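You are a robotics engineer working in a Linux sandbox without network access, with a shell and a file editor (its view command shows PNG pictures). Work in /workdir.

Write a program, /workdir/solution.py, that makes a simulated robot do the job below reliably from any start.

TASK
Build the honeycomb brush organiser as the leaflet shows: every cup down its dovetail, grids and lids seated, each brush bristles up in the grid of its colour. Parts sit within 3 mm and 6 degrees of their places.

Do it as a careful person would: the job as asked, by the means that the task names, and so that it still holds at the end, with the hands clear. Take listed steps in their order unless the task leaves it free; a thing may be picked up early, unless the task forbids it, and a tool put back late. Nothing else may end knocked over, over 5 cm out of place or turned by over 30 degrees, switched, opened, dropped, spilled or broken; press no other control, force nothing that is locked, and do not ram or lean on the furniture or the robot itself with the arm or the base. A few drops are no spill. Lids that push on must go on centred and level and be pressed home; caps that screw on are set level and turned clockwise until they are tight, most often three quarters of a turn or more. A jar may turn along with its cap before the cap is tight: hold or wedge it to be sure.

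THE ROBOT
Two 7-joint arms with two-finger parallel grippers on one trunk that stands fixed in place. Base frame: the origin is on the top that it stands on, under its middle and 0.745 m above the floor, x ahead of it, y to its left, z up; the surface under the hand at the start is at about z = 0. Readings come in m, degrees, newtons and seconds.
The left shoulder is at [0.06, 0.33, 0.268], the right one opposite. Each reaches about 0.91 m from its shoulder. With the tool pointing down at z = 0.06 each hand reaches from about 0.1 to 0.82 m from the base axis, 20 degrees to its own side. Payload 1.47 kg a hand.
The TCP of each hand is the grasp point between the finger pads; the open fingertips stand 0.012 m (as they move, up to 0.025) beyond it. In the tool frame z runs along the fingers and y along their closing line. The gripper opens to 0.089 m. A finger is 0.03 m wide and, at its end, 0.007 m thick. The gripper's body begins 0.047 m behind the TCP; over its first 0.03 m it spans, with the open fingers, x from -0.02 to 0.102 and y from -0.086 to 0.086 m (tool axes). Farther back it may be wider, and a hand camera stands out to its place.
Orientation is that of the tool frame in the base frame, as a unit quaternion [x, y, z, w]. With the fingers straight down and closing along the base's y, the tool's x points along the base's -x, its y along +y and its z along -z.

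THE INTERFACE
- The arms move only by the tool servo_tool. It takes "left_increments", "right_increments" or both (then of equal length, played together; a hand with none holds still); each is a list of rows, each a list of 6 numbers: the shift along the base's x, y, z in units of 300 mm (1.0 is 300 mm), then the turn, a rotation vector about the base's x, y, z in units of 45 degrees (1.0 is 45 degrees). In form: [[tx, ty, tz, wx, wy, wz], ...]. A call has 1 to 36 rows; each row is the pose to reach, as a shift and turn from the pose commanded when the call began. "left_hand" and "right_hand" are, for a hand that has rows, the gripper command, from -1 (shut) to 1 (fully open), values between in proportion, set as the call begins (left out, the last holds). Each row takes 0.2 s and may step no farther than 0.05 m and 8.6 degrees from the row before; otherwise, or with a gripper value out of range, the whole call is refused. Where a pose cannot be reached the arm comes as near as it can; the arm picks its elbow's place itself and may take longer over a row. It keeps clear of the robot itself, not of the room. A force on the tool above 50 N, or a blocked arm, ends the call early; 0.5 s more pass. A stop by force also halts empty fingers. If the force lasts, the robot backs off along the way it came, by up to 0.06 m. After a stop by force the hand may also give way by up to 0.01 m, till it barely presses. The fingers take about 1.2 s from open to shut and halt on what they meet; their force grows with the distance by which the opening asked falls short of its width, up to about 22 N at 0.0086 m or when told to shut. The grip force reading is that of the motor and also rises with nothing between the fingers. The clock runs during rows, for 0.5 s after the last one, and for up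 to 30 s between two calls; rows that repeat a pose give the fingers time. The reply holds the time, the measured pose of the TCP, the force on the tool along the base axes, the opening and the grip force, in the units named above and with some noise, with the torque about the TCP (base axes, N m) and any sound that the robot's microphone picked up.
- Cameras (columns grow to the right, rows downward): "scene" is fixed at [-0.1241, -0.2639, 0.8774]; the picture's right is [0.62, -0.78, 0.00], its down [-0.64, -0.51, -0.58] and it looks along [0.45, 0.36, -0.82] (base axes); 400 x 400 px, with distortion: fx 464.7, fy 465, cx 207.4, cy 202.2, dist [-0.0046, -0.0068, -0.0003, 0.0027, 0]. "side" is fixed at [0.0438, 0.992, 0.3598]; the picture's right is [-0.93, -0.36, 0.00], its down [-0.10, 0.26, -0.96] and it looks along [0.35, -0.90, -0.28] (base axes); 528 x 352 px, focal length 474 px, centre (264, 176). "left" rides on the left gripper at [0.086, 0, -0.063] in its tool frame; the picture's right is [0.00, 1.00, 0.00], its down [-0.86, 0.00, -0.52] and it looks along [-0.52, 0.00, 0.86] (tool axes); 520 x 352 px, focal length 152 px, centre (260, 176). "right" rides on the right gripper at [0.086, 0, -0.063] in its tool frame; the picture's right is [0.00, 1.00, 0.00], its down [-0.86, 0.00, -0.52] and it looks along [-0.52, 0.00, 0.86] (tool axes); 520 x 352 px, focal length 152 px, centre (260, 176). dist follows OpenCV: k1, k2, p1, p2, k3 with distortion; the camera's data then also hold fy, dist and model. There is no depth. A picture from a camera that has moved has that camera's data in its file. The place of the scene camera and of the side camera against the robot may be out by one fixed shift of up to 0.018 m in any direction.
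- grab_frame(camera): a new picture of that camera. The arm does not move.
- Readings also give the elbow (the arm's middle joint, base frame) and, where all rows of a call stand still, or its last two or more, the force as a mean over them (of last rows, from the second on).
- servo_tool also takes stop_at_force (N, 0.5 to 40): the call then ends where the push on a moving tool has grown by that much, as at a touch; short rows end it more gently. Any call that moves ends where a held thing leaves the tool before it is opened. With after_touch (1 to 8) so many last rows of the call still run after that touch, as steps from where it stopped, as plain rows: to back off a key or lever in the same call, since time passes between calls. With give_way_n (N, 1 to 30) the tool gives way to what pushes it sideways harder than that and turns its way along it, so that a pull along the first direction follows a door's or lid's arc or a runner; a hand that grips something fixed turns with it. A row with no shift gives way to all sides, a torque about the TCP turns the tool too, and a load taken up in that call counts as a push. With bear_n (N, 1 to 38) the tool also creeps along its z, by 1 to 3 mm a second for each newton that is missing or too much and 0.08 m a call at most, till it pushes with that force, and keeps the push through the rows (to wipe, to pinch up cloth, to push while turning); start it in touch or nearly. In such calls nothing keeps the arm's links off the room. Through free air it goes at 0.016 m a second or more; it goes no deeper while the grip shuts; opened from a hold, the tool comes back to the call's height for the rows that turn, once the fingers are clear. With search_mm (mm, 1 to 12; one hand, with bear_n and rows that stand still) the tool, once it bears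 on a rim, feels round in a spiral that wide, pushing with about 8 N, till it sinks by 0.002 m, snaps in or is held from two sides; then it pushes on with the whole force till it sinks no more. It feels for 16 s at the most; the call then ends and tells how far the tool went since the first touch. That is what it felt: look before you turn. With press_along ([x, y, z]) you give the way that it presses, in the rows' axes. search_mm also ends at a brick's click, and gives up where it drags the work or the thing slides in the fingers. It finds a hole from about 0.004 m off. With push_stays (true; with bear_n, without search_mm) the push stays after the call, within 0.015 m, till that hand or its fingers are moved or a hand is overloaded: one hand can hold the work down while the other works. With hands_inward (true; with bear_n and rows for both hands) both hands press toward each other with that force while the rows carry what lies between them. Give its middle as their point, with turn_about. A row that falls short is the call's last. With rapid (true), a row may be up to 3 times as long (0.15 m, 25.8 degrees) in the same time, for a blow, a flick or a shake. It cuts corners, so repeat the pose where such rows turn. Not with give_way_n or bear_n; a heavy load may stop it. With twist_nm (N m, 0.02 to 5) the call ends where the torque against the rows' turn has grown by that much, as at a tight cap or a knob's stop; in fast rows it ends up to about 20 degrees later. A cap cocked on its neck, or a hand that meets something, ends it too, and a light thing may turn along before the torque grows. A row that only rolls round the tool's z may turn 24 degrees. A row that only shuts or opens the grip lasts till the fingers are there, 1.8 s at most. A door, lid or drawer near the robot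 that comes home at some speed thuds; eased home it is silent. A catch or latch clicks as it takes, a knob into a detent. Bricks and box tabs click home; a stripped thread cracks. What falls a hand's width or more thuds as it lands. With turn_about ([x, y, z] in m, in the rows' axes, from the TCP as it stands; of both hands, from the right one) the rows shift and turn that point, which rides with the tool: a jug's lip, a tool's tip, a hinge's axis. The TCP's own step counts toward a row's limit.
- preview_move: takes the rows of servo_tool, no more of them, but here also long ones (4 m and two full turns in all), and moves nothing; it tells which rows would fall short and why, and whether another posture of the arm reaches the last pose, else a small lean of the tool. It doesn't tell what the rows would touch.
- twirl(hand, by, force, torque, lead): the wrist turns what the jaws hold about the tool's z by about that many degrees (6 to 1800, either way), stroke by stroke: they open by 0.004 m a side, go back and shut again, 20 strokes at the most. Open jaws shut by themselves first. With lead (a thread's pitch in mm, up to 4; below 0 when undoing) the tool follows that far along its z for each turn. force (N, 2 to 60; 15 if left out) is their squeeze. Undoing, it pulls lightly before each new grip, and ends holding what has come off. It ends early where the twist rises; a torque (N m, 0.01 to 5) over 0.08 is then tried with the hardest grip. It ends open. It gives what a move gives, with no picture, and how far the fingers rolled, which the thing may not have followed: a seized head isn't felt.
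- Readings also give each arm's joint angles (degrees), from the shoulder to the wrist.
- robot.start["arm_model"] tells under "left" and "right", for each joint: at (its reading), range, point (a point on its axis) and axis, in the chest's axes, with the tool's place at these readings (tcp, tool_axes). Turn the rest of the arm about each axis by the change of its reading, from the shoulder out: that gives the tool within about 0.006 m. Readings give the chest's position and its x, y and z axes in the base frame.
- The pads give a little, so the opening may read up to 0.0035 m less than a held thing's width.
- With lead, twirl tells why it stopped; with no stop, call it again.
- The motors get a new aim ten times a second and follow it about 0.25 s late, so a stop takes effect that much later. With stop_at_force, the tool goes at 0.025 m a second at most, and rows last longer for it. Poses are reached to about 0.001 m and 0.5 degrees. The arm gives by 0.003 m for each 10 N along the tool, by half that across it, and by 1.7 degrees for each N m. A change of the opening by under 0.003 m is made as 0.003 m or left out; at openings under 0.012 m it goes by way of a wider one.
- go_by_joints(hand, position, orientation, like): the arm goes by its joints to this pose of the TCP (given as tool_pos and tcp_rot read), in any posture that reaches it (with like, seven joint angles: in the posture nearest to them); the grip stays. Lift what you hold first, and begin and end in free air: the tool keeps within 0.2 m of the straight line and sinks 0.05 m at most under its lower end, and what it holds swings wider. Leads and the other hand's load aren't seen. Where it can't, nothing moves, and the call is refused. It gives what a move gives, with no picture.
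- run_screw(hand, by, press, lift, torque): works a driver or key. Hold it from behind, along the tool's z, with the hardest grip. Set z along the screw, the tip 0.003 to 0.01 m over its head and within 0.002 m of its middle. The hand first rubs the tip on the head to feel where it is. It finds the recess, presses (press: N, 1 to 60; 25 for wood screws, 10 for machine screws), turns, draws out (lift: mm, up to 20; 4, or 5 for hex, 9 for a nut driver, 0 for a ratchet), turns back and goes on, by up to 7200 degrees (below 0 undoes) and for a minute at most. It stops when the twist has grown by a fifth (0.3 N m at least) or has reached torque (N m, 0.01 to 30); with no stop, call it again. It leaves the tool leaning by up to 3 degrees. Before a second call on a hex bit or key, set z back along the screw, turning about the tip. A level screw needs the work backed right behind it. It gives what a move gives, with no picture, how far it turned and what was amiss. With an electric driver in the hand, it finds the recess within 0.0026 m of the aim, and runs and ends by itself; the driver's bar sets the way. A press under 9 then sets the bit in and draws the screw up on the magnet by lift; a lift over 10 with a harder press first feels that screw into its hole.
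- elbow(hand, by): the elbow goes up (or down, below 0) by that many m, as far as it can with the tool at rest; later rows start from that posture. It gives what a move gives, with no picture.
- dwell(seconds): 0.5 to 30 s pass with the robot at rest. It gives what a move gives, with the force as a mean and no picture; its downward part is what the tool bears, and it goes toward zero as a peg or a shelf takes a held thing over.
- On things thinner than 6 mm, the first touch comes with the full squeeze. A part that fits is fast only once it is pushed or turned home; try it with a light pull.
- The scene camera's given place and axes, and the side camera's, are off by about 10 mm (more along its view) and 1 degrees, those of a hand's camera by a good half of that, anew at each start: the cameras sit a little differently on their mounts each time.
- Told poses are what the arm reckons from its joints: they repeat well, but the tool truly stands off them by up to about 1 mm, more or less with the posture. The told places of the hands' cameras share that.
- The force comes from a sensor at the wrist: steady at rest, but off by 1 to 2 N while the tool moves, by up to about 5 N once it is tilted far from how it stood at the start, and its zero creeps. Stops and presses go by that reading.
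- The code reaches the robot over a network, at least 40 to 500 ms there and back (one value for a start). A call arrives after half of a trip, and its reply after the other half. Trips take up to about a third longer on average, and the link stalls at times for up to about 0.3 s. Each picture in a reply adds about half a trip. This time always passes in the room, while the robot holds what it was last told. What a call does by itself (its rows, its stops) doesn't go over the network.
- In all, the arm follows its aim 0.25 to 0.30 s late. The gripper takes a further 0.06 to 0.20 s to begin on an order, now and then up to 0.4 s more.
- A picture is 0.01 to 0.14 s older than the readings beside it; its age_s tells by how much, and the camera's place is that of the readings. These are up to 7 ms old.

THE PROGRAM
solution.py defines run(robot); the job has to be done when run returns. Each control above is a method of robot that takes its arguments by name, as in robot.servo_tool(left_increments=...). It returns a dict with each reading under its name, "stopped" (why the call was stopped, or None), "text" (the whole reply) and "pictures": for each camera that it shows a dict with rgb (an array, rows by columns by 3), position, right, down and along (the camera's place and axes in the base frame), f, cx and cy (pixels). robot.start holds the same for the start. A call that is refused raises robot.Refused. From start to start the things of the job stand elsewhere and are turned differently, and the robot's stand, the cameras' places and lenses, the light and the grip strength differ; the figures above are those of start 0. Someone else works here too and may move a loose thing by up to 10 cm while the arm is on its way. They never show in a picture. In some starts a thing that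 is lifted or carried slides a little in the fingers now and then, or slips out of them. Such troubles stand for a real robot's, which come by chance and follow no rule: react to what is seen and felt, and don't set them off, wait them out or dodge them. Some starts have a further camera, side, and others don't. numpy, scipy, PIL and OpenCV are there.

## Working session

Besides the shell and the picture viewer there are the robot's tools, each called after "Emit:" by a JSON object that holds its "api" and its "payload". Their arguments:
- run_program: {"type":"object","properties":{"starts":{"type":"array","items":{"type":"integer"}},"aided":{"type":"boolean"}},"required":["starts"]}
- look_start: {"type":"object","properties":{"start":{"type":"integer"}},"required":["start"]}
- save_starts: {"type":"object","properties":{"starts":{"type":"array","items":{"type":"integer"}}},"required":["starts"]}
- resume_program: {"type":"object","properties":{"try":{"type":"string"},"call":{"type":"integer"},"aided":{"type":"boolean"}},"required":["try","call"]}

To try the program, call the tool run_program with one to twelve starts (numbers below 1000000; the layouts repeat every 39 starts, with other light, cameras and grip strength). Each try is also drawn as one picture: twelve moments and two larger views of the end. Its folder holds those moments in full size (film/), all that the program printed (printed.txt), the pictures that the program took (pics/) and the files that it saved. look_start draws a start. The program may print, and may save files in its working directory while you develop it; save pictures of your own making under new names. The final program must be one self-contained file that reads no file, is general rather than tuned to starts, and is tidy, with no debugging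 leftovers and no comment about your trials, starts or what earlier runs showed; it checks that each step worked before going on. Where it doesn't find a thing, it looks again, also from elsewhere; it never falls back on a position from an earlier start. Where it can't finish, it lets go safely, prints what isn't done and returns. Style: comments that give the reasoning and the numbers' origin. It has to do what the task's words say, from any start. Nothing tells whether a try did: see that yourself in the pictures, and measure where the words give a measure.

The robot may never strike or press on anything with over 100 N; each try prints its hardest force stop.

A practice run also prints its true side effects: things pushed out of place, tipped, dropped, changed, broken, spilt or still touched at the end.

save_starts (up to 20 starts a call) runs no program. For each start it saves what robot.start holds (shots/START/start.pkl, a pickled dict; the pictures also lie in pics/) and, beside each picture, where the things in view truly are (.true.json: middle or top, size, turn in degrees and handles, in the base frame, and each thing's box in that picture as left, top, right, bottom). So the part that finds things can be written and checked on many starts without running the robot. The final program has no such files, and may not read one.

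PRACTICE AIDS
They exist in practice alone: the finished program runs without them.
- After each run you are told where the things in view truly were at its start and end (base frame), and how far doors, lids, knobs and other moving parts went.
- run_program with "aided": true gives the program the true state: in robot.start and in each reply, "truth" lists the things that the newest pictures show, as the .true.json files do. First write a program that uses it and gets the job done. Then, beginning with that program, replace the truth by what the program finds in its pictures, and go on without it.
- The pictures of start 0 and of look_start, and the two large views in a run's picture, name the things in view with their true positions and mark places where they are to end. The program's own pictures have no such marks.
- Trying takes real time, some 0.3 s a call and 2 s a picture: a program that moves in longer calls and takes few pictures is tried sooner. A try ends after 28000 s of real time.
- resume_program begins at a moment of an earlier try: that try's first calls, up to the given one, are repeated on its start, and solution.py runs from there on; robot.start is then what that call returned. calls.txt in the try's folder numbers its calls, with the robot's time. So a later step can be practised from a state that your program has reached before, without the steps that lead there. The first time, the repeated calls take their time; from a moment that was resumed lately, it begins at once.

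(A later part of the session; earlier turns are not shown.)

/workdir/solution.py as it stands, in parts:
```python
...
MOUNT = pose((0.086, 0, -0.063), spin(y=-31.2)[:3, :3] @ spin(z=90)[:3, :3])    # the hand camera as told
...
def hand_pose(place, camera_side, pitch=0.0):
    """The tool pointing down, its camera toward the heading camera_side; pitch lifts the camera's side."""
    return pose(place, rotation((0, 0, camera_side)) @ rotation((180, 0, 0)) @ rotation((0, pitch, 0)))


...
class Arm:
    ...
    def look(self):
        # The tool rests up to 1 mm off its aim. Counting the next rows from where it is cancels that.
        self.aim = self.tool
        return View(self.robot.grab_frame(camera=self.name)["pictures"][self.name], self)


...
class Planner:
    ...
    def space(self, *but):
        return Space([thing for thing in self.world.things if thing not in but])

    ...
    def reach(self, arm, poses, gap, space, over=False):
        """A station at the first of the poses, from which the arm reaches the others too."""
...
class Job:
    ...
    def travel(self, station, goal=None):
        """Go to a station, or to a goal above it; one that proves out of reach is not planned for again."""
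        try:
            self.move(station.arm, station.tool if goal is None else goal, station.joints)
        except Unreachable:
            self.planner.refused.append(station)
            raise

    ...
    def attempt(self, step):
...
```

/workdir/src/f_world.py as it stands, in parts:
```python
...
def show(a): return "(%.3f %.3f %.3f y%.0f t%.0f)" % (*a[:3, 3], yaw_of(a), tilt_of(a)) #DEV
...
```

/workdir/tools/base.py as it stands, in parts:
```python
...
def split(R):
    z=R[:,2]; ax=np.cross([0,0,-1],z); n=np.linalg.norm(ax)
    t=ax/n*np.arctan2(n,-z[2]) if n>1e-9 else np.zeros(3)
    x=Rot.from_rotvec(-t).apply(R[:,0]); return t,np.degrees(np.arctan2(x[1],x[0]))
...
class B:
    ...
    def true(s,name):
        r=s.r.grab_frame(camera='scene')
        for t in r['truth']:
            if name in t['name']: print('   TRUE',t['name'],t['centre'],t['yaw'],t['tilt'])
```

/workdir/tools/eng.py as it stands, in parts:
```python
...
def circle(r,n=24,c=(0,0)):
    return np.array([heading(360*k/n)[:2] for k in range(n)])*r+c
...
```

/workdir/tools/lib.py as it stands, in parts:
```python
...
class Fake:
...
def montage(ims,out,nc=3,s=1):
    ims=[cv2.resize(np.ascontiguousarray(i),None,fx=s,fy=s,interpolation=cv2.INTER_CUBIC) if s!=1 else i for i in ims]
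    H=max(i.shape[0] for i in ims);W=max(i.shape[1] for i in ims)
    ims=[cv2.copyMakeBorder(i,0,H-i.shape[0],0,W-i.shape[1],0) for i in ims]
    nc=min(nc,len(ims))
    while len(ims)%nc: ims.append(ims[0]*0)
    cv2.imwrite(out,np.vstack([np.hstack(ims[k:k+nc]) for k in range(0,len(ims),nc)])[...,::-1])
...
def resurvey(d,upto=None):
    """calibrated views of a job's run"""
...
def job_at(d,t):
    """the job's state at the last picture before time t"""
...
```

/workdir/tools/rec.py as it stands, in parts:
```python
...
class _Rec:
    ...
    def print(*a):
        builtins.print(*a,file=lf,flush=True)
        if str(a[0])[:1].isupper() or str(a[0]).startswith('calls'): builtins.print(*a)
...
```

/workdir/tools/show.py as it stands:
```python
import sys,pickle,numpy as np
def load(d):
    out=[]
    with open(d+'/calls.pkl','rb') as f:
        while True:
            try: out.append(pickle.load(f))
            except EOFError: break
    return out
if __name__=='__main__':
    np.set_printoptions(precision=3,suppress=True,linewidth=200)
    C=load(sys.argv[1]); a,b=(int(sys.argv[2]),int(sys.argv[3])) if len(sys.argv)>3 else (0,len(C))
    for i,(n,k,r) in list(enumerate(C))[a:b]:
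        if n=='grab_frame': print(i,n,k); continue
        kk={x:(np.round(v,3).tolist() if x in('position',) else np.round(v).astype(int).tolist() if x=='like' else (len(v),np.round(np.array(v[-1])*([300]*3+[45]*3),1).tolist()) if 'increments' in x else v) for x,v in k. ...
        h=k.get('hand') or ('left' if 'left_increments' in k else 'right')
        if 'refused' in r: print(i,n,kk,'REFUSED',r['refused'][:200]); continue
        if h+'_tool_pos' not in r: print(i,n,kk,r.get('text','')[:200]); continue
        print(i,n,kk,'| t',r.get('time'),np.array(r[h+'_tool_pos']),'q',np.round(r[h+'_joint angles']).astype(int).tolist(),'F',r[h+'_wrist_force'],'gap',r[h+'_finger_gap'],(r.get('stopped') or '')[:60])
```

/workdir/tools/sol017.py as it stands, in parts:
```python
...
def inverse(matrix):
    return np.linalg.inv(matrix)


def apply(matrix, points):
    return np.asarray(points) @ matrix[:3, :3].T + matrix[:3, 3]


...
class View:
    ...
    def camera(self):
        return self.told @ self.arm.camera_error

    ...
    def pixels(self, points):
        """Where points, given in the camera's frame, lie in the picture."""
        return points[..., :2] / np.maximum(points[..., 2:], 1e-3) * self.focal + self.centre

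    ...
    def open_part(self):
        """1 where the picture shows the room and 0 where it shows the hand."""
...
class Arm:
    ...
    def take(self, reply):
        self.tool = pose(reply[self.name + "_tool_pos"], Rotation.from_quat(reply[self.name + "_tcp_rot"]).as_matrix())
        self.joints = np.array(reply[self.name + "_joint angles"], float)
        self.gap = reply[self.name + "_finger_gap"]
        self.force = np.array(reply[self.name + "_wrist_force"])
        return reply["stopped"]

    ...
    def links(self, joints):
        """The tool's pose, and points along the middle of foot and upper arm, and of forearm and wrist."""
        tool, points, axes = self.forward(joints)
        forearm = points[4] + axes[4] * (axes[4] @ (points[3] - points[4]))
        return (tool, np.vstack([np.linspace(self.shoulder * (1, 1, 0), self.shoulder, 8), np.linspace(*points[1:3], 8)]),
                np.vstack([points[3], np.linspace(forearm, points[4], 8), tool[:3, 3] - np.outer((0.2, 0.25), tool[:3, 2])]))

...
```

View /workdir/runs/027_start26/film.png

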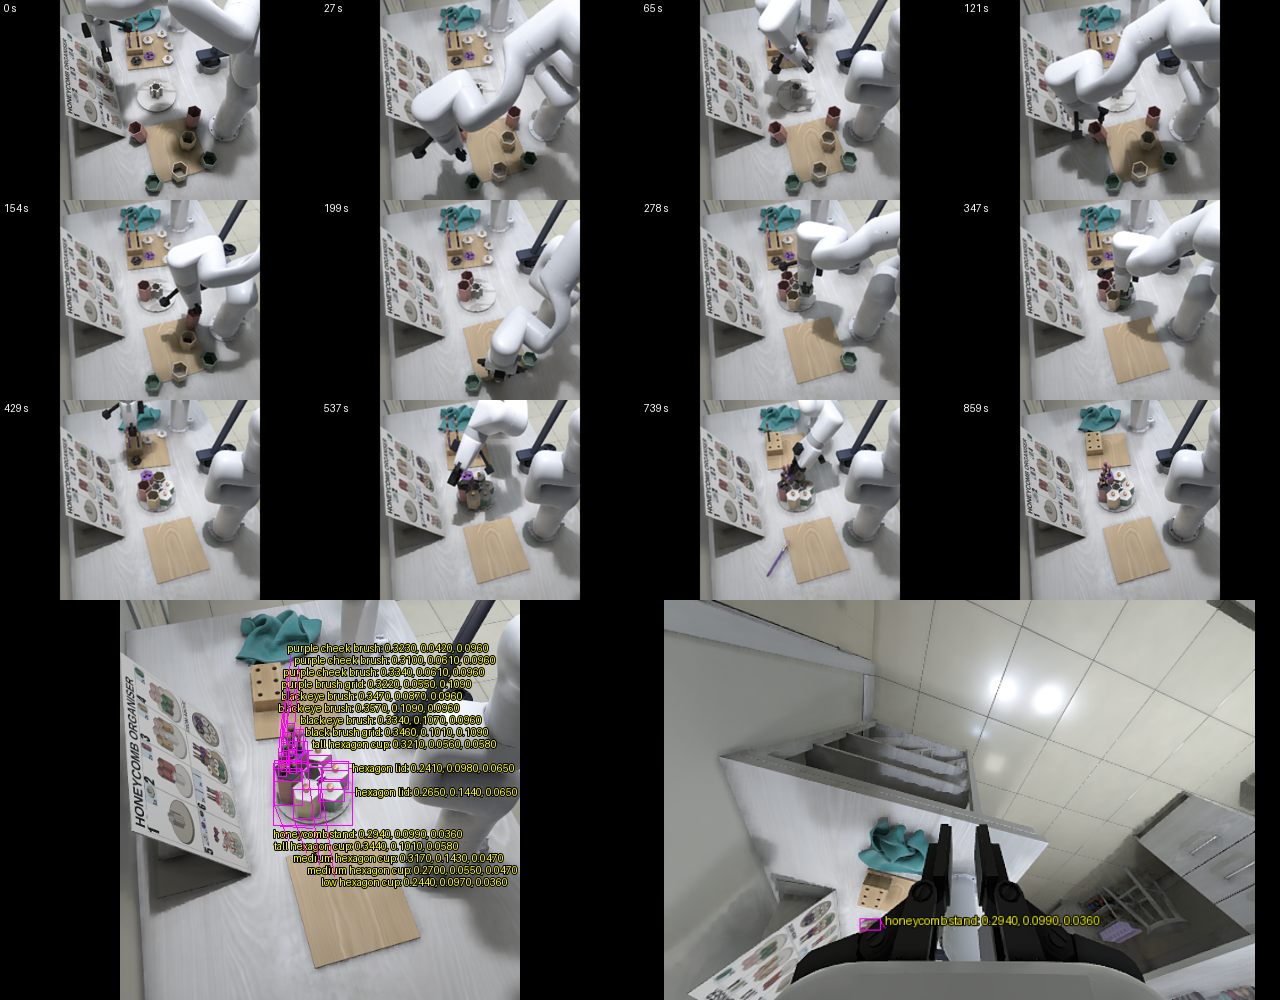

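```bash
cd /workdir && cat src/d_arm.py
```

```text
# ----------------------------------------------------------------------------
# The arms.
# ----------------------------------------------------------------------------
class Setback(Exception):
    """A step did not work; the job looks again and tries anew."""


class Unreachable(Setback):
    """The arm cannot get there in the posture chosen."""


def hand_pose(place, camera_side, pitch=0.0):
    """The tool pointing down, its camera toward the heading camera_side; pitch lifts the camera's side."""
    return pose(place, rotation((0, 0, camera_side)) @ rotation((180, 0, 0)) @ rotation((0, pitch, 0)))


def between(a, b, share):
    return pose(a[:3, 3] + (b[:3, 3] - a[:3, 3]) * share,
                rotation(rotvec_of(b[:3, :3] @ a[:3, :3].T) * share) @ a[:3, :3])


class Arm:
    def __init__(self, robot, name):
        self.robot, self.name = robot, name
        model = robot.start["arm_model"][name]
        chest = pose(robot.start["chest position"], np.array(robot.start["chest axes"]).T)
        self.zero, self.limits = np.array(model["at"]), np.array(model["range"])
        self.points = apply(chest, model["point"])
        self.axes = np.array([unit(chest[:3, :3] @ axis) for axis in model["axis"]])
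        self.home = chest @ pose(model["tcp"], Rotation.from_matrix(np.array(model["tool_axes"]).T).as_matrix())
        self.shoulder = self.points[0]
        self.camera_error = np.eye(4)
        self.held = self.grasp = None
        self.take(robot.start)
        self.aim = self.tool

    def take(self, reply):
        self.tool = pose(reply[self.name + "_tool_pos"], Rotation.from_quat(reply[self.name + "_tcp_rot"]).as_matrix())
        self.joints = np.array(reply[self.name + "_joint angles"], float)
        self.gap = reply[self.name + "_finger_gap"]
        self.force = np.array(reply[self.name + "_wrist_force"])
        return reply["stopped"]

    # Kinematics, used to choose postures and to foresee where the links pass.
    def forward(self, joints):
        """The tool's pose, and a point on each joint's axis with that axis."""
        turn, offset, points, axes = np.eye(3), np.zeros(3), [], []
        for point, axis, angle in zip(self.points, self.axes, joints - self.zero):
            points.append(turn @ point + offset)
            axes.append(turn @ axis)
            turn = turn @ rotation(axis * angle)
            offset = points[-1] - turn @ point
        return pose(offset, turn) @ self.home, np.array(points), np.array(axes)

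    def links(self, joints):
        """The tool's pose, and points along the middle of foot and upper arm, and of forearm and wrist."""
        tool, points, axes = self.forward(joints)
        forearm = points[4] + axes[4] * (axes[4] @ (points[3] - points[4]))
        return (tool, np.vstack([np.linspace(self.shoulder * (1, 1, 0), self.shoulder, 8), np.linspace(*points[1:3], 8)]),
                np.vstack([points[3], np.linspace(forearm, points[4], 8), tool[:3, 3] - np.outer((0.2, 0.25), tool[:3, 2])]))

    def solve(self, goal, joints):
        """Joint angles near the given ones that reach goal, with the third (the elbow's swing) kept."""
        joints, free = np.array(joints, float), [0, 1, 3, 4, 5, 6]
        for _ in range(25):
            tool, points, axes = self.forward(joints)
            turn = cv2.Rodrigues(goal[:3, :3] @ tool[:3, :3].T)[0].ravel()
            error = np.concatenate([goal[:3, 3] - tool[:3, 3], 0.2 * turn])     # a radian counts as 0.2 m
            if np.linalg.norm(error) < 3e-4:
                return joints
            jacobian = np.vstack([np.cross(axes, tool[:3, 3] - points).T, 0.2 * axes.T])[:, free]
            step = np.degrees(jacobian.T @ np.linalg.solve(jacobian @ jacobian.T + 1e-5 * np.eye(6), error))
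            joints[free] += step * min(1, 30 / np.abs(step).max())
        return None

    def allows(self, joints):
        return (joints is not None and np.all(joints > self.limits[:, 0] + 4) and np.all(joints < self.limits[:, 1] - 4)
                and joints[3] > 35)     # the elbow well short of straight

    @property
    def turned_over(self):
        return self.joints[5] < 0

    def postures(self, goal, over=False):
        """Postures that reach goal, elbow up first, then swung aside. With the wrist turned over,
        the arm reaches closest to its own foot."""
        wrist = goal[:3, 3] - 0.247 * goal[:3, 2] - self.shoulder
        if np.linalg.norm(wrist) > 0.72:
            return
        sense, out = np.sign(self.axes[0, 2]), bearing(wrist)
        roll = -sense * (bearing(turn_onto(goal[:3, 2], -UP) @ goal[:3, 0]) - out)
        for swing in (45, -45, 20, -20) if over else (0, 25, -25, 55, -55):
            joints = self.solve(goal, [sense * out, -20, swing, 130, 180 * over, 70 - 140 * over, roll + 180 * over])
            if joints is not None and self.allows(wrap(joints)) and wrap(joints[5]) * (1 - 2 * over) > 12:
                yield wrap(joints)

    # Motion.
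    def rows(self, poses):
        return [[*((p[:3, 3] - self.aim[:3, 3]) / 0.3), *(rotvec_of(p[:3, :3] @ self.aim[:3, :3].T) / 45)]
                for p in poses]

    def servo(self, poses, **options):
        try:
            stopped = self.take(self.robot.servo_tool(**{self.name + "_increments": self.rows(poses)}, **options))
        except self.robot.Refused as refusal:
            raise Setback("the %s hand's move was refused: %s" % (self.name, refusal))
        # After a stop, or short of its aim, the robot counts the next rows from about where the tool is.
        distance, angle = gap_between(self.tool, poses[-1])
        self.aim = self.tool if stopped or distance > 0.002 or angle > 1.5 else poses[-1]
        return stopped

    def line(self, goal, speed):
        distance, angle = gap_between(self.aim, goal)
        count = int(np.clip(np.ceil(max(distance / (0.2 * speed), angle / 7)), 1, 35))
        return [between(self.aim, goal, k / count) for k in range(1, count + 1)]

    def glide(self, goal, speed=0.15):
        """Go straight through free air and come to rest."""
        for _ in range(3):
            if self.servo(self.line(goal, speed) + [goal]):
                raise Setback("the %s hand was stopped on its way" % self.name)
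            if self.aim is goal:
                return
        raise Unreachable("the %s hand falls short of its goal" % self.name)

    def settle(self, goal):
        """Go to a goal close by, and make good what the tool rests off it."""
        for _ in range(2):
            if gap_between(self.tool, goal)[0] > 0.0004:
                self.aim = self.tool
                self.glide(goal, 0.03)

    def probe(self, goal, force, speed=0.025, **options):
        """Go straight until the push has grown by force. Gives the distance left to go."""
        start = self.aim
        if self.servo(self.line(goal, speed), stop_at_force=force, **options) and not options:
            # After a touch the next rows count from the line, as far along as the tool got.
            way = goal[:3, 3] - start[:3, 3]
            self.aim = between(start, goal, (self.tool[:3, 3] - start[:3, 3]) @ way / (way @ way))
        return gap_between(self.tool, goal)[0]

    def can_follow(self, poses):
        return "would fall short" not in self.robot.preview_move(**{self.name + "_increments": self.rows(poses)})["text"]

    def swing(self, goal, joints, splits=2):
        """Go by the joints into a chosen posture; if the robot finds no way, in two halves."""
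        try:
            reply = self.robot.go_by_joints(hand=self.name, position=goal[:3, 3].tolist(), like=joints.tolist(),
                                            orientation=Rotation.from_matrix(goal[:3, :3]).as_quat().tolist())
        except self.robot.Refused as refusal:
            if not splits:
                raise Unreachable("the %s arm cannot swing there: %s" % (self.name, refusal))
            halfway = (self.joints + joints) / 2
            self.swing(self.forward(halfway)[0], halfway, splits - 1)
            return self.swing(goal, joints, splits - 1)
        stopped = self.take(reply)
        self.aim = self.tool if stopped or gap_between(self.tool, goal)[0] > 0.003 else goal
        if stopped:
            raise Setback("the %s arm was stopped in its swing" % self.name)

    def set_gap(self, width):
        self.servo([self.aim], **{self.name + "_hand": float(np.clip(2 * width / FULL_OPENING - 1, -1, 1))})

    def look(self):
        # The tool rests up to 1 mm off its aim. Counting the next rows from where it is cancels that.
        self.aim = self.tool
        return View(self.robot.grab_frame(camera=self.name)["pictures"][self.name], self)
```

```bash
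cd /workdir && sed -n 312,326p runs/027_start26/log.txt | cut -c1-200; cat > /tmp/l1.py <<'EOF'
from lib import *
d='runs/027_start26'; C=load(d); rb=Fake(C[0][2]); a=Arm(rb,'right'); n=0
for name,k,r in C:
    if 'refused' in r: print('refused',name); continue
    if name!='start': n+=1
    if 'left_tool_pos' in r: a.take(r)
    if 383<=n<=401:
        tool,up,fore=a.links(a.joints)
        print(n,name,round(r['time']),show(a.tool),a.joints.round().astype(int).tolist(),a.force,'like',np.round(k.get('like',[])).astype(int).tolist(),'wrist',fore[-1],fore[-3],'z',a.tool[:3,2],'x',a.tool[:3,0],bool(r.get('stopped')))
print(C[385][2]['text'][:1500])
EOF
./py /tmp/l1.py
```

```text
567 lower (5,) d(0.2 0.2 2.8|-0.2 0.3 0.2) [-0.1 -0.8  1. ]
569 lower (2.5, 0.005) d(0.9 0.3 2.3|-0.1 0.3 0.1) [ 0.  -0.9  1.6]
573 hub 0.74 19 d(-0.0 0.3 0.0|-0.0 0.0 -0.0)
573 whole 0.68 324 d(0.1 0.2 0.0|-0.0 -0.0 0.0)
573 seated? black brush 0.69 26 d(0.4 0.1 1.2|-1.4 -0.7 0.1) home 0.64 d(-0.0 1.5 0.0|0.0 -0.6 0.0)
573 PICK purple brush (0.348 -0.274 0.008 y-0 t0) right grasp (0.005 -0.018 0.130 y-75 t35) cost 0.0 0.0 0.4  to (0.334 0.061 0.015 y48 t0)
573 travel right (0.359 -0.315 0.223 y105 t145) [-19, -19, 0, 139, 29, 82, 46] 1
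580 sight purple brush 0.79 38 like 1.00 d(0.5 -0.4 0.2|-0.3 -0.1 0.0)
581 sight purple brush 0.75 40 like 1.00 d(0.5 -0.2 0.1|-0.0 -0.4 -0.0)
584 down d(-0.2 0.5 0.2|0.1 0.0 0.0) [ 0.1 -0.9  0.6]
585 grip 0.0100 [ 0.1 -0.9  0.7]
588 travel right (0.350 0.053 0.328 y153 t145) [37, 9, 0, 93, 31, 94, 62] 1
   STOP 385 go_by_joints stopped (right hand): the arm was blocked (hand on something outside); the commanded pose is now the measured one
Setback: the right arm was stopped in its swing.
592 travel right (0.350 0.053 0.328 y153 t145) [37, 9, 0, 93, 31, 94, 62] 1
383 servo_tool 585 (0.353 -0.292 0.138 y106 t145) [-16, -13, 2, 149, 34, 67, 41] [ 0.1 -0.9  0.7] like [] wrist [ 0.391 -0.431  0.341] [ 0.33  -0.397  0.372] z [-0.153  0.557 -0.816] x [ 0.209 -0.789 -0.578] False
384 servo_tool 588 (0.353 -0.293 0.323 y106 t145) [-16, -25, -1, 129, 29, 96, 56] [ 0.2 -0.8  0.3] like [] wrist [ 0.391 -0.433  0.527] [ 0.321 -0.414  0.549] z [-0.153  0.558 -0.816] x [ 0.207 -0.789 -0.578] False
385 go_by_joints 591 (0.390 -0.138 0.338 y134 t145) [11, -8, 0, 111, 30, 96, 59] [ 0.1 -0.6  0.9] like [37, 9, 0, 93, 31, 94, 62] wrist [ 0.487 -0.245  0.542] [ 0.416 -0.261  0.563] z [-0.386  0.428 -0.817] x [ 0.526 -0.625 -0.577] True
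386 servo_tool 592 (0.390 -0.138 0.338 y134 t145) [11, -8, 0, 111, 30, 96, 59] [ 0.1 -0.6  0.9] like [] wrist [ 0.487 -0.245  0.543] [ 0.416 -0.261  0.564] z [-0.386  0.428 -0.817] x [ 0.527 -0.625 -0.576] False
387 go_by_joints 593 (0.392 -0.126 0.339 y135 t145) [12, -7, 1, 110, 30, 96, 59] [ 0.  -1.   0.8] like [37, 9, 0, 93, 31, 94, 62] wrist [ 0.491 -0.232  0.543] [ 0.42  -0.25   0.564] z [-0.395  0.422 -0.816] x [ 0.537 -0.614 -0.578] True
388 servo_tool 594 (0.393 -0.126 0.338 y135 t145) [12, -7, 1, 110, 30, 96, 59] [-0.1 -0.9  1. ] like [] wrist [ 0.491 -0.231  0.543] [ 0.42  -0.249  0.564] z [-0.396  0.421 -0.816] x [ 0.537 -0.615 -0.577] False
389 go_by_joints 595 (0.392 -0.125 0.339 y135 t145) [12, -7, 1, 110, 30, 96, 59] [-0.1 -0.8  1. ] like [37, 9, 0, 93, 31, 94, 62] wrist [ 0.491 -0.231  0.543] [ 0.42  -0.249  0.564] z [-0.396  0.421 -0.816] x [ 0.535 -0.616 -0.578] True
390 servo_tool 596 (0.393 -0.125 0.339 y135 t145) [12, -7, 1, 110, 30, 96, 59] [ 0.1 -0.8  0.9] like [] wrist [ 0.491 -0.231  0.543] [ 0.42  -0.249  0.564] z [-0.396  0.421 -0.816] x [ 0.535 -0.616 -0.578] False
391 go_by_joints 597 (0.392 -0.125 0.339 y135 t145) [12, -7, 1, 110, 30, 96, 59] [-0.1 -0.9  0.8] like [37, 9, 0, 93, 31, 94, 62] wrist [ 0.491 -0.231  0.543] [ 0.42  -0.249  0.564] z [-0.396  0.424 -0.815] x [ 0.533 -0.616 -0.579] True
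392 servo_tool 598 (0.392 -0.125 0.339 y135 t145) [12, -7, 1, 110, 30, 96, 59] [ 0.1 -0.7  0.8] like [] wrist [ 0.491 -0.231  0.543] [ 0.42  -0.249  0.564] z [-0.396  0.424 -0.815] x [ 0.533 -0.616 -0.579] False
393 go_by_joints 602 (0.406 -0.132 0.328 y130 t149) [12, -7, 1, 111, 28, 92, 59] [-0.1 -0.5  0.8] like [62, 4, 0, 99, -33, 55, 83] wrist [ 0.491 -0.231  0.541] [ 0.419 -0.247  0.559] z [-0.34   0.397 -0.853] x [ 0.563 -0.641 -0.522] True
394 servo_tool 603 (0.406 -0.132 0.328 y130 t149) [12, -7, 1, 111, 28, 92, 59] [ 0.  -0.8  0.8] like [] wrist [ 0.491 -0.231  0.541] [ 0.419 -0.247  0.559] z [-0.34   0.397 -0.853] x [ 0.563 -0.641 -0.522] False
395 go_by_joints 608 (0.415 -0.137 0.322 y127 t151) [12, -7, 2, 111, 26, 90, 58] [ 0.1 -0.8  0.7] like [62, 4, 1, 100, -34, 53, 83] wrist [ 0.492 -0.23   0.54 ] [ 0.419 -0.246  0.556] z [-0.306  0.375 -0.875] x [ 0.578 -0.657 -0.484] True
396 servo_tool 609 (0.415 -0.137 0.322 y127 t151) [12, -7, 2, 111, 26, 90, 58] [ 0.  -0.7  0.7] like [] wrist [ 0.492 -0.23   0.541] [ 0.419 -0.246  0.556] z [-0.306  0.375 -0.875] x [ 0.578 -0.657 -0.484] False
397 go_by_joints 614 (0.415 -0.151 0.315 y124 t154) [11, -9, 1, 114, 24, 87, 58] [ 0.1 -0.7  0.6] like [62, 4, 1, 100, -35, 52, 82] wrist [ 0.483 -0.239  0.539] [ 0.409 -0.252  0.552] z [-0.269  0.353 -0.896] x [ 0.591 -0.674 -0.443] True
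398 servo_tool 614 (0.416 -0.151 0.315 y124 t154) [11, -9, 1, 114, 24, 87, 58] [ 0.1 -0.5  0.6] like [] wrist [ 0.483 -0.239  0.539] [ 0.409 -0.252  0.552] z [-0.269  0.353 -0.896] x [ 0.591 -0.674 -0.443] False
399 servo_tool 616 (0.415 -0.151 0.324 y124 t154) [11, -9, 1, 112, 24, 89, 58] [ 0.1 -1.   0.4] like [] wrist [ 0.483 -0.239  0.548] [ 0.409 -0.253  0.561] z [-0.269  0.353 -0.896] x [ 0.591 -0.674 -0.443] False
400 go_by_joints 621 (0.413 0.159 0.388 y-143 t139) [50, 3, 12, 101, -37, 52, 83] [ 0.8  0.  -1.1] like [62, 3, 1, 101, -36, 51, 82] wrist [0.258 0.112 0.578] [0.254 0.041 0.553] z [ 0.621  0.19  -0.76 ] x [ 0.783 -0.123  0.609] False
401 go_by_joints 623 (0.396 0.336 0.156 y-135 t125) [62, 39, 0, 89, -96, 14, 106] [ 0.7  0.  -1.2] like [62, 39, 0, 89, -96, 14, 106] wrist [0.251 0.191 0.3  ] [0.313 0.15  0.315] z [ 0.577  0.579 -0.576] x [0.408 0.407 0.817] False
time: 590.8
left_tool_pos: [0.2053, 0.7763, 0.2989]
left_tcp_rot: [0.81, 0.587, -0.001, 0.002]
left_wrist_force: [0.5, -0.5, 0.0]
left_wrist_torque: [0.06, 0.1, 0.02]
left_finger_gap: 0.0208
left_gripper_force: 0.2
left_joint angles: [-65.4, -1.8, -6.5, 107.2, -0.1, 74.7, 0.1]
left_elbow: [0.073, 0.372, 0.5632]
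right_tool_pos: [0.3903, -0.138, 0.3379]
right_tcp_rot: [0.865, -0.399, -0.278, -0.119]
right_wrist_force: [0.1, -0.6, 0.9]
right_wrist_torque: [-0.05, -0.02, -0.03]
right_finger_gap: 0.01
right_gripper_force: 26.1
right_joint angles: [10.9, -8.0, 0.0, 111.1, 29.8, 96.0, 58.6]
right_elbow: [0.071, -0.3279, 0.565]
the right wrist leant on something, up to 333 N
chest position: [-0.0001, -0.0001, 0.268]
chest axes: [[1.0, 0.0001, 0.0], [-0.0001, 1.0, 0.0], [0.0, 0.0, 1.0]]
hardest press of base, trunk or arm so far: 263 N
stops so far: 1
stopped (right hand): the arm was blocked (hand on something outside); the commanded pose is now the measured one
```

```bash
cd /workdir && cat > /tmp/l2.py <<'EOF'
from lib import *
R={}
for s in range(39):
    T={}
    for f in glob.glob(f'shots/{s}/pics/*.true.json'):
        for t in json.load(open(f))['things']: T[(t['name'],tuple(t['centre']))]=t
    b=[t for t in T.values() if 'brush' in t['name'] and 'grid' not in t['name']]
    c=np.mean([t['centre'] for t in b],0); 
    cams=[os.path.basename(f)[4:-4] for f in glob.glob(f'shots/{s}/pics/*.png')]
    sc=json.load(open(f'shots/{s}/pics/000_scene.json'))
    print(s,len(b),c[:2],np.median([t['yaw'] for t in b]),'side' in cams,np.array(sc['position']))
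EOF
./py /tmp/l2.py; grep -ho "leaflet([^)]*)" runs/027_*/log.txt runs/025_*/printed.txt | uniq; grep -l "leant" runs/*/calls.pkl
```

```text
0 6 [ 0.387 -0.161] -90.0 True [-0.124 -0.264  0.877]
1 6 [ 0.387 -0.111] -90.0 True [-0.217 -0.332  0.654]
2 6 [ 0.387 -0.111] -90.0 True [-0.2   -0.318  0.7  ]
3 6 [ 0.383 -0.052] -90.0 True [0.11 0.98 0.63]
4 6 [ 0.387 -0.111] -90.0 True [-0.195 -0.373  0.735]
5 6 [ 0.387 -0.111] -90.0 True [0.195 0.917 0.687]
6 6 [ 0.387 -0.111] -90.0 True [-0.153 -0.219  0.841]
7 6 [ 0.387 -0.111] -90.0 True [-0.234 -0.272  0.758]
8 6 [ 0.387 -0.208] -89.0 True [0.098 0.824 0.733]
9 6 [ 0.387 -0.111] -90.0 True [-0.315 -0.471  0.997]
10 6 [ 0.387 -0.211] -90.0 True [0.295 0.737 0.887]
11 6 [ 0.387 -0.061] -90.0 True [ 0.038 -0.245  0.84 ]
12 6 [ 0.382 -0.021] -91.0 True [-0.236 -0.286  1.121]
13 6 [ 0.387 -0.111] -90.0 True [0.01  0.936 0.623]
14 6 [ 0.376 -0.22 ] -93.0 True [0.03  0.788 0.753]
15 6 [ 0.387 -0.111] -90.0 True [-0.227 -0.321  0.71 ]
16 6 [ 0.387 -0.111] -90.0 True [-0.066 -0.296  0.84 ]
17 6 [ 0.373 -0.216] -88.0 True [-0.134 -0.421  0.807]
18 6 [ 0.384 -0.108] -94.0 True [-0.108 -0.264  0.786]
19 6 [ 0.387 -0.111] -90.0 True [0.091 0.922 0.658]
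20 6 [ 0.379 -0.12 ] -91.0 True [ 0.04  -0.26   0.913]
21 6 [ 0.38 -0.12] -90.0 True [ 0.008 -0.338  0.829]
22 6 [ 0.387 -0.111] -90.0 True [0.023 0.951 0.608]
23 6 [ 0.387 -0.111] -90.0 True [0.284 0.829 0.811]
24 6 [ 0.387 -0.011] -90.0 True [0.152 1.059 0.639]
25 6 [ 0.387 -0.111] -90.0 True [-0.064 -0.404  0.743]
26 6 [ 0.332 -0.228] -96.0 True [0.403 0.68  0.896]
27 6 [ 0.387 -0.111] -90.0 True [0.034 0.837 0.781]
28 6 [ 0.387 -0.111] -90.0 True [-0.219 -0.258  0.783]
29 6 [ 0.387 -0.111] -90.0 True [0.022 0.925 0.607]
30 6 [ 0.387 -0.111] -90.0 True [0.164 0.912 0.718]
31 6 [ 0.387 -0.161] -90.0 True [-0.215 -0.349  0.75 ]
32 6 [ 0.382 -0.107] -86.0 True [-0.005  0.917  0.634]
33 6 [ 0.387 -0.111] -90.0 True [-0.165 -0.187  0.869]
34 6 [ 0.387 -0.161] -90.0 True [-0.106 -0.323  0.835]
35 6 [ 0.387 -0.111] -90.0 True [-0.248 -0.396  1.105]
36 6 [ 0.387 -0.011] -90.0 True [-0.007  0.952  0.747]
37 6 [ 0.377 -0.214] -92.0 True [0.052 0.849 0.664]
38 6 [ 0.381 -0.16 ] -88.0 True [-0.07  -0.4    0.759]
leaflet(0.525 0.192 0.002 y2 t31)
leaflet(0.515 0.212 0.002 y4 t30)
leaflet(0.472 0.058 0.000 y1 t29)
leaflet(0.488 0.124 0.001 y-4 t30)
leaflet(0.493 0.233 0.001 y-8 t29)
leaflet(0.512 0.185 0.002 y-5 t30)
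leaflet(0.499 0.136 0.001 y12 t30)
leaflet(0.502 0.156 0.001 y-1 t31)
leaflet(0.519 0.213 0.001 y3 t30)
leaflet(0.507 0.093 0.002 y-2 t31)
leaflet(0.507 0.136 0.001 y8 t30)
leaflet(0.483 0.129 0.001 y-2 t29)
leaflet(0.521 0.167 0.002 y-2 t30)
leaflet(0.495 0.140 0.001 y3 t30)
leaflet(0.515 0.245 0.001 y-4 t30)
runs/006_start9/calls.pkl
runs/021_start4/calls.pkl
runs/027_start26/calls.pkl
```

```bash
cd /workdir && cat > /tmp/l3.py <<'EOF'
from lib import *
ims=[]
for s in (26,9,35,12,1,4,31,7):
    for c in ('scene','side'):
        j=json.load(open(f'shots/{s}/pics/000_{c}.json')); im=cv2.imread(f'shots/{s}/pics/000_{c}.png')[...,::-1].copy()
        Rm=np.array([j['right'],j['down'],j['along']]); p=Rm@(np.array([.6,-.15,.6])-j['position']); f=j.get('f',j.get('fx'))
        px=p[:2]/p[2]*f+(j['cx'],j['cy'])
        print(s,c,px.round(),im.shape)
        cv2.putText(im,f'{s} {c}',(5,20),0,.6,(255,0,0),2)
        if c=='side' or s==26: ims.append(im)
montage(ims,'v/a.png',3)
for d in ('runs/006_start9','runs/021_start4'):
    for n,k,r in load(d):
        if 'leant' in r.get('text',''): print(d,n,[l for l in r['text'].split('\n') if 'leant' in l or 'tool_pos' in l])
EOF
./py /tmp/l3.py
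```

```text
26 scene [ -89. -146.] (400, 400, 3)
26 side [511. -74.] (352, 528, 3)
9 scene [469. -22.] (400, 400, 3)
9 side [213. -62.] (352, 528, 3)
35 scene [463.   5.] (400, 400, 3)
35 side [245. -60.] (352, 528, 3)
12 scene [502.  19.] (400, 400, 3)
12 side [305. -26.] (352, 528, 3)
1 scene [ 483. -107.] (400, 400, 3)
1 side [166. -96.] (352, 528, 3)
4 scene [463. -39.] (400, 400, 3)
4 side [192. -63.] (352, 528, 3)
31 scene [ 448. -111.] (400, 400, 3)
31 side [ 67. -81.] (352, 528, 3)
7 scene [ 495. -123.] (400, 400, 3)
7 side [237. -59.] (352, 528, 3)
runs/006_start9 go_by_joints ['left_tool_pos: [0.2504, 0.6191, 0.3303]', 'right_tool_pos: [0.5149, -0.0463, 0.2942]', 'the right wrist leant on something, up to 14 N']
runs/021_start4 go_by_joints ['left_tool_pos: [0.1783, 0.2902, 0.2059]', 'right_tool_pos: [0.2067, -0.7761, 0.3004]', 'the left upper arm leant on something, up to 24 N']
runs/021_start4 go_by_joints ['left_tool_pos: [0.1897, 0.2555, 0.1988]', 'right_tool_pos: [0.2066, -0.7762, 0.3004]', 'the left upper arm leant on something, up to 22 N']
```

View /workdir/v/a.png

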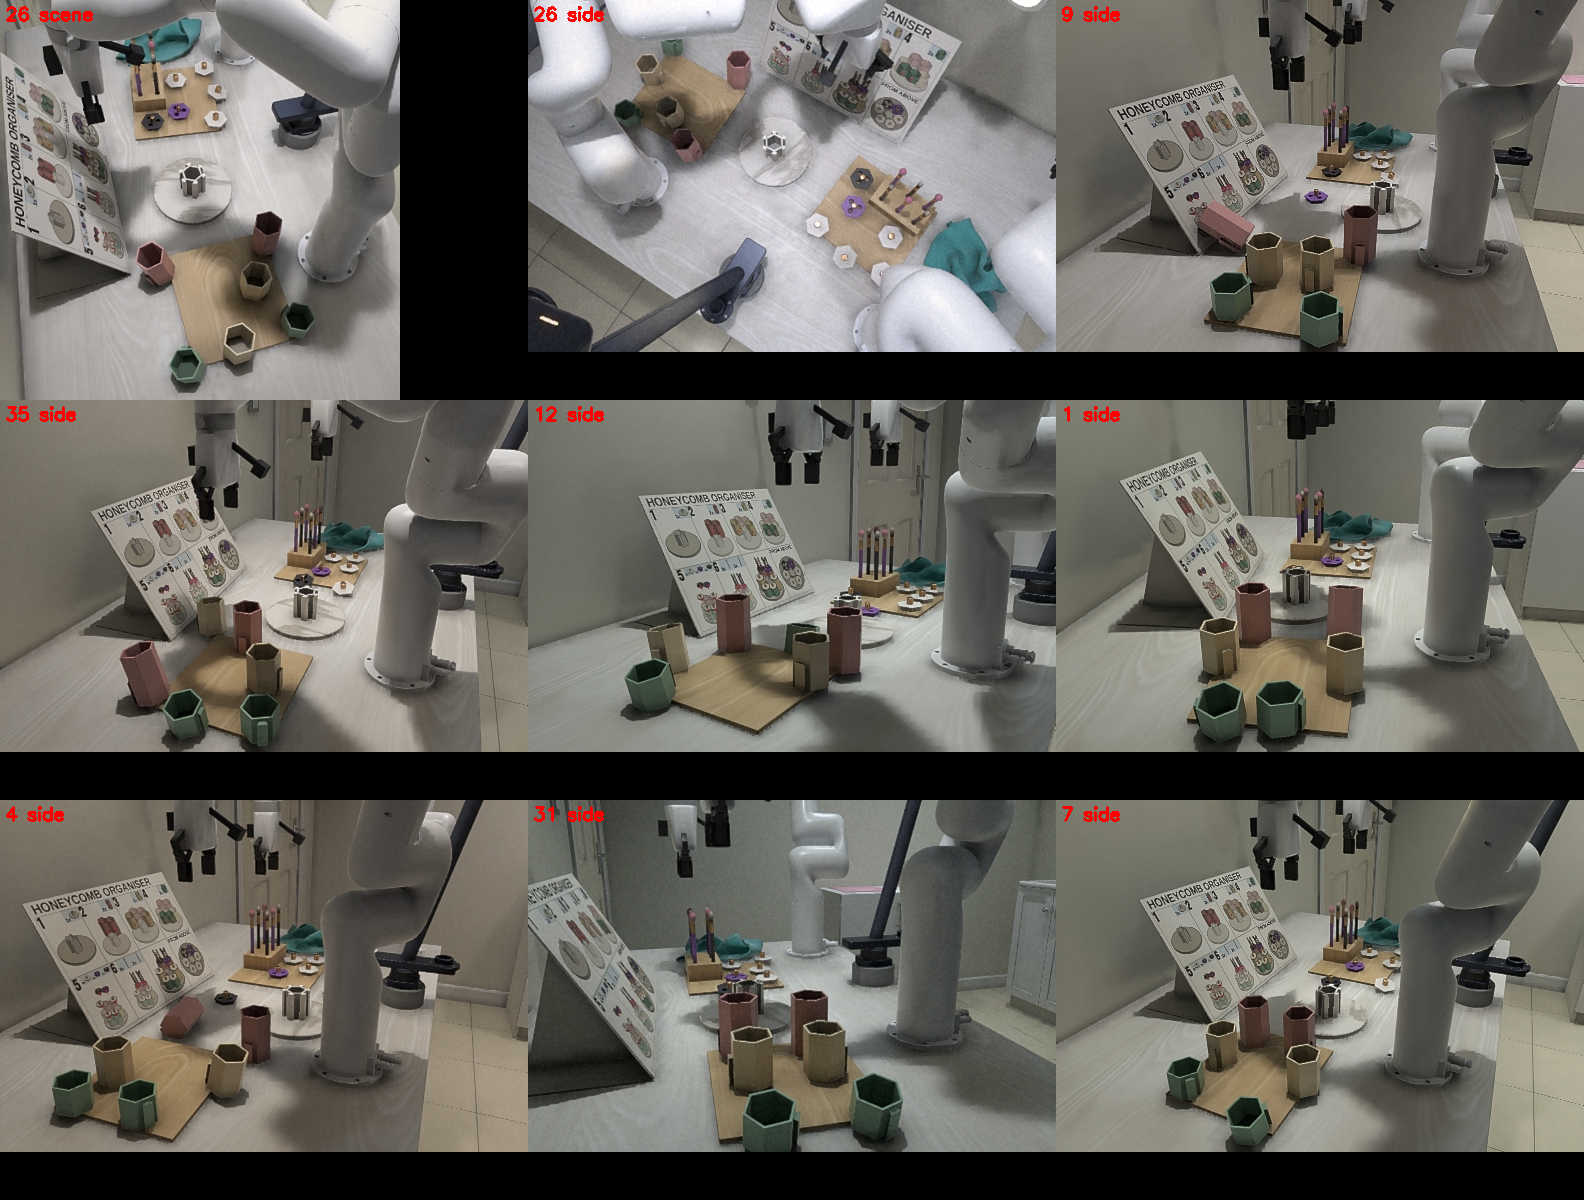

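```bash
cd /workdir && cat > /tmp/l4.py <<'EOF'
from lib import *
ims=[];K=[]
for d in ['runs/025_start15','runs/025_start19','runs/027_start23','runs/027_start27','runs/027_start28','runs/027_start29','runs/027_start30','runs/027_start35','runs/022_start9','runs/023_start4']:
    C,A,V,stand=resurvey(d)
    for tgt in ([.62,-.08,.58],[.62,.45,.58]):
        for v in V:
            loc=apply(inverse(v.camera),np.array(tgt)); px=v.pixels(loc)
            if loc[2]>.05 and np.all(px>8) and np.all(px<v.size-8) and v.open_part()[int(px[1]),int(px[0])]>0:
                K.append((min(*px,*(v.size-px)),d,v.n,tgt[1],v,px))
print(len(K))
K.sort(key=lambda k:-k[0])
for y in (-.08,.45):
  for k in [k for k in K if k[3]==y][:6]:
    im=k[4].rgb.copy(); cv2.circle(im,tuple(k[5].astype(int)),4,(255,0,0),1); cv2.putText(im,f'{k[1][5:]} {k[2]}',(5,20),0,.5,(255,0,0),1); ims.append(im); print(k[:4],k[4].camera[:3,3])
if ims: montage(ims,'v/a.png',3)
EOF
./py /tmp/l4.py
```

```text
0
```

```bash
cd /workdir && cp -r src src_bak_027 && cat > /tmp/explore_tail.py <<'EOF'

def _work(self):
    self.attempt(self.survey)
    left,right=self.arms
    plan=[(right,(0.25,-0.35,0.42),180,60),(right,(0.25,-0.35,0.42),180,85),(right,(0.3,-0.12,0.40),180,70),(right,(0.3,-0.12,0.30),150,70),(right,(0.28,-0.55,0.40),230,70),(right,(0.3,-0.45,0.35),90,60),(right,(0.2,-0.5,0.35),90,60),(right,(0.38,-0.3,0.35),100,60),
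          (left,(0.25,0.1,0.42),150,70),(left,(0.25,0.3,0.42),180,70),(left,(0.28,0.55,0.40),140,70),(left,(0.3,0.45,0.35),270,60),(left,(0.2,0.5,0.35),270,60)]
    for arm,point,side,pitch in plan:
        for sign in (1,-1):
            tool=hand_pose((0,0,0),side,sign*pitch)
            if (tool@MOUNT)[2,2]>-0.5: break
        tool[:3,3]=np.array(point)-tool[:3,:3]@MOUNT[:3,3]
        st=self.planner.reach(arm,[tool],arm.gap,self.planner.space()) or self.planner.reach(arm,[tool],arm.gap,self.planner.space(),True)
        print('View',point,side,pitch,bool(st))
        if st and self.attempt(lambda: self.travel(st)): arm.look()
Job.work=_work
EOF
cat src/*.py /tmp/explore_tail.py tools/rec.py > solution.py; cat > /tmp/l5.py <<'EOF'
from lib import *
J=job_at('runs/027_start27',200); P=J.planner; left,right=J.arms
src=open('/tmp/explore_tail.py').read()
plan=eval(src[src.index('plan=')+5:src.index('    for arm,point')])
for arm,point,side,pitch in plan:
    for sign in (1,-1):
        tool=hand_pose((0,0,0),side,sign*pitch)
        if (tool@MOUNT)[2,2]>-0.5: break
    tool[:3,3]=np.array(point)-tool[:3,:3]@MOUNT[:3,3]
    st=P.reach(arm,[tool],.05,P.space()) or P.reach(arm,[tool],.05,P.space(),True)
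    print(point,side,sign*pitch,(tool@MOUNT)[:3,2],tool[:3,3],st and st.joints.round())
EOF
./py /tmp/l5.py
```

```text
(0.25, -0.35, 0.42) 180 -60 [ 1.    -0.     0.021] [ 0.348 -0.35   0.463] [ -8. -80.   0. 157.  10.  44. 169.]
(0.25, -0.35, 0.42) 180 -85 [ 0.897 -0.     0.442] [ 0.32 -0.35  0.5 ] None
(0.3, -0.12, 0.4) 180 -70 [ 0.981 -0.     0.194] [ 0.389 -0.12   0.459] [ 55. -49.   0. 146. -70.  55. -96.]
(0.3, -0.12, 0.3) 150 -70 [ 0.85  -0.49   0.194] [ 0.377 -0.164  0.359] [ 67. -32.   0. 146. -69.  88. -65.]
(0.28, -0.55, 0.4) 230 -70 [0.631 0.751 0.194] [ 0.337 -0.482  0.459] [-74. -22.   0. 123.  61. 117.  66.]
(0.3, -0.45, 0.35) 90 -60 [-0.    -1.     0.021] [ 0.3   -0.548  0.393] [ -3. -49.   0. 148. -61.  83. -84.]
(0.2, -0.5, 0.35) 90 -60 [-0.    -1.     0.021] [ 0.2   -0.598  0.393] [ -32.  -71.    0.  160.  -55.   64. -108.]
(0.38, -0.3, 0.35) 100 -60 [ 0.174 -0.985  0.021] [ 0.397 -0.396  0.393] [ 27. -28.   0. 132. -57.  97. -69.]
(0.25, 0.1, 0.42) 150 -70 [ 0.85  -0.49   0.194] [0.327 0.056 0.479] [  50.  -58.    0.  152.  -49.   25. -127.]
(0.25, 0.3, 0.42) 180 -70 [ 0.981 -0.     0.194] [0.339 0.3   0.479] [  12.  -87.    0.  163.  -19.   36. -161.]
(0.28, 0.55, 0.4) 140 -70 [ 0.751 -0.631  0.194] [0.348 0.493 0.459] [-74. -28.   0. 128.  65. 109.  71.]
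(0.3, 0.45, 0.35) 270 -60 [0.    1.    0.021] [0.3   0.548 0.393] [ -3. -49.   0. 148. -61.  83. -84.]
(0.2, 0.5, 0.35) 270 -60 [0.    1.    0.021] [0.2   0.598 0.393] [ -32.  -71.    0.  160.  -55.   64. -108.]
```

```bash
cd /workdir && sed -i 's/(right,(0.25,-0.35,0.42),180,60),(right,(0.25,-0.35,0.42),180,85),/(right,(0.33,-0.38,0.38),190,55),/; s/(left,(0.25,0.3,0.42),180,70),/(left,(0.35,0.35,0.40),180,55),/; s/(right,(0.2,-0.5,0.35),90,60),//; s/,(left,(0.2,0.5,0.35),270,60)//; s/(right,(0.3,-0.12,0.40),180,70)/(right,(0.27,-0.12,0.40),180,70)/' /tmp/explore_tail.py && ./py /tmp/l5.py && cat src/*.py /tmp/explore_tail.py tools/rec.py > solution.py
```

```text
(0.33, -0.38, 0.38) 190 -55 [ 0.983  0.173 -0.066] [ 0.429 -0.362  0.414] [-11. -57.   0. 154.  32.  34. 140.]
(0.27, -0.12, 0.4) 180 -70 [ 0.981 -0.     0.194] [ 0.359 -0.12   0.459] [ 64. -52.   0. 147. -70.  64. -94.]
(0.3, -0.12, 0.3) 150 -70 [ 0.85  -0.49   0.194] [ 0.377 -0.164  0.359] [ 67. -32.   0. 146. -69.  88. -65.]
(0.28, -0.55, 0.4) 230 -70 [0.631 0.751 0.194] [ 0.337 -0.482  0.459] [-74. -22.   0. 123.  61. 117.  66.]
(0.3, -0.45, 0.35) 90 -60 [-0.    -1.     0.021] [ 0.3   -0.548  0.393] [ -3. -49.   0. 148. -61.  83. -84.]
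(0.38, -0.3, 0.35) 100 -60 [ 0.174 -0.985  0.021] [ 0.397 -0.396  0.393] [ 27. -28.   0. 132. -57.  97. -69.]
(0.25, 0.1, 0.42) 150 -70 [ 0.85  -0.49   0.194] [0.327 0.056 0.479] [  50.  -58.    0.  152.  -49.   25. -127.]
(0.35, 0.35, 0.4) 180 -55 [ 0.998 -0.    -0.066] [0.451 0.35  0.434] [-42. -60.  25. 147.  55.  44. 137.]
(0.28, 0.55, 0.4) 140 -70 [ 0.751 -0.631  0.194] [0.348 0.493 0.459] [-74. -28.   0. 128.  65. 109.  71.]
(0.3, 0.45, 0.35) 270 -60 [0.    1.    0.021] [0.3   0.548 0.393] [ -3. -49.   0. 148. -61.  83. -84.]
```

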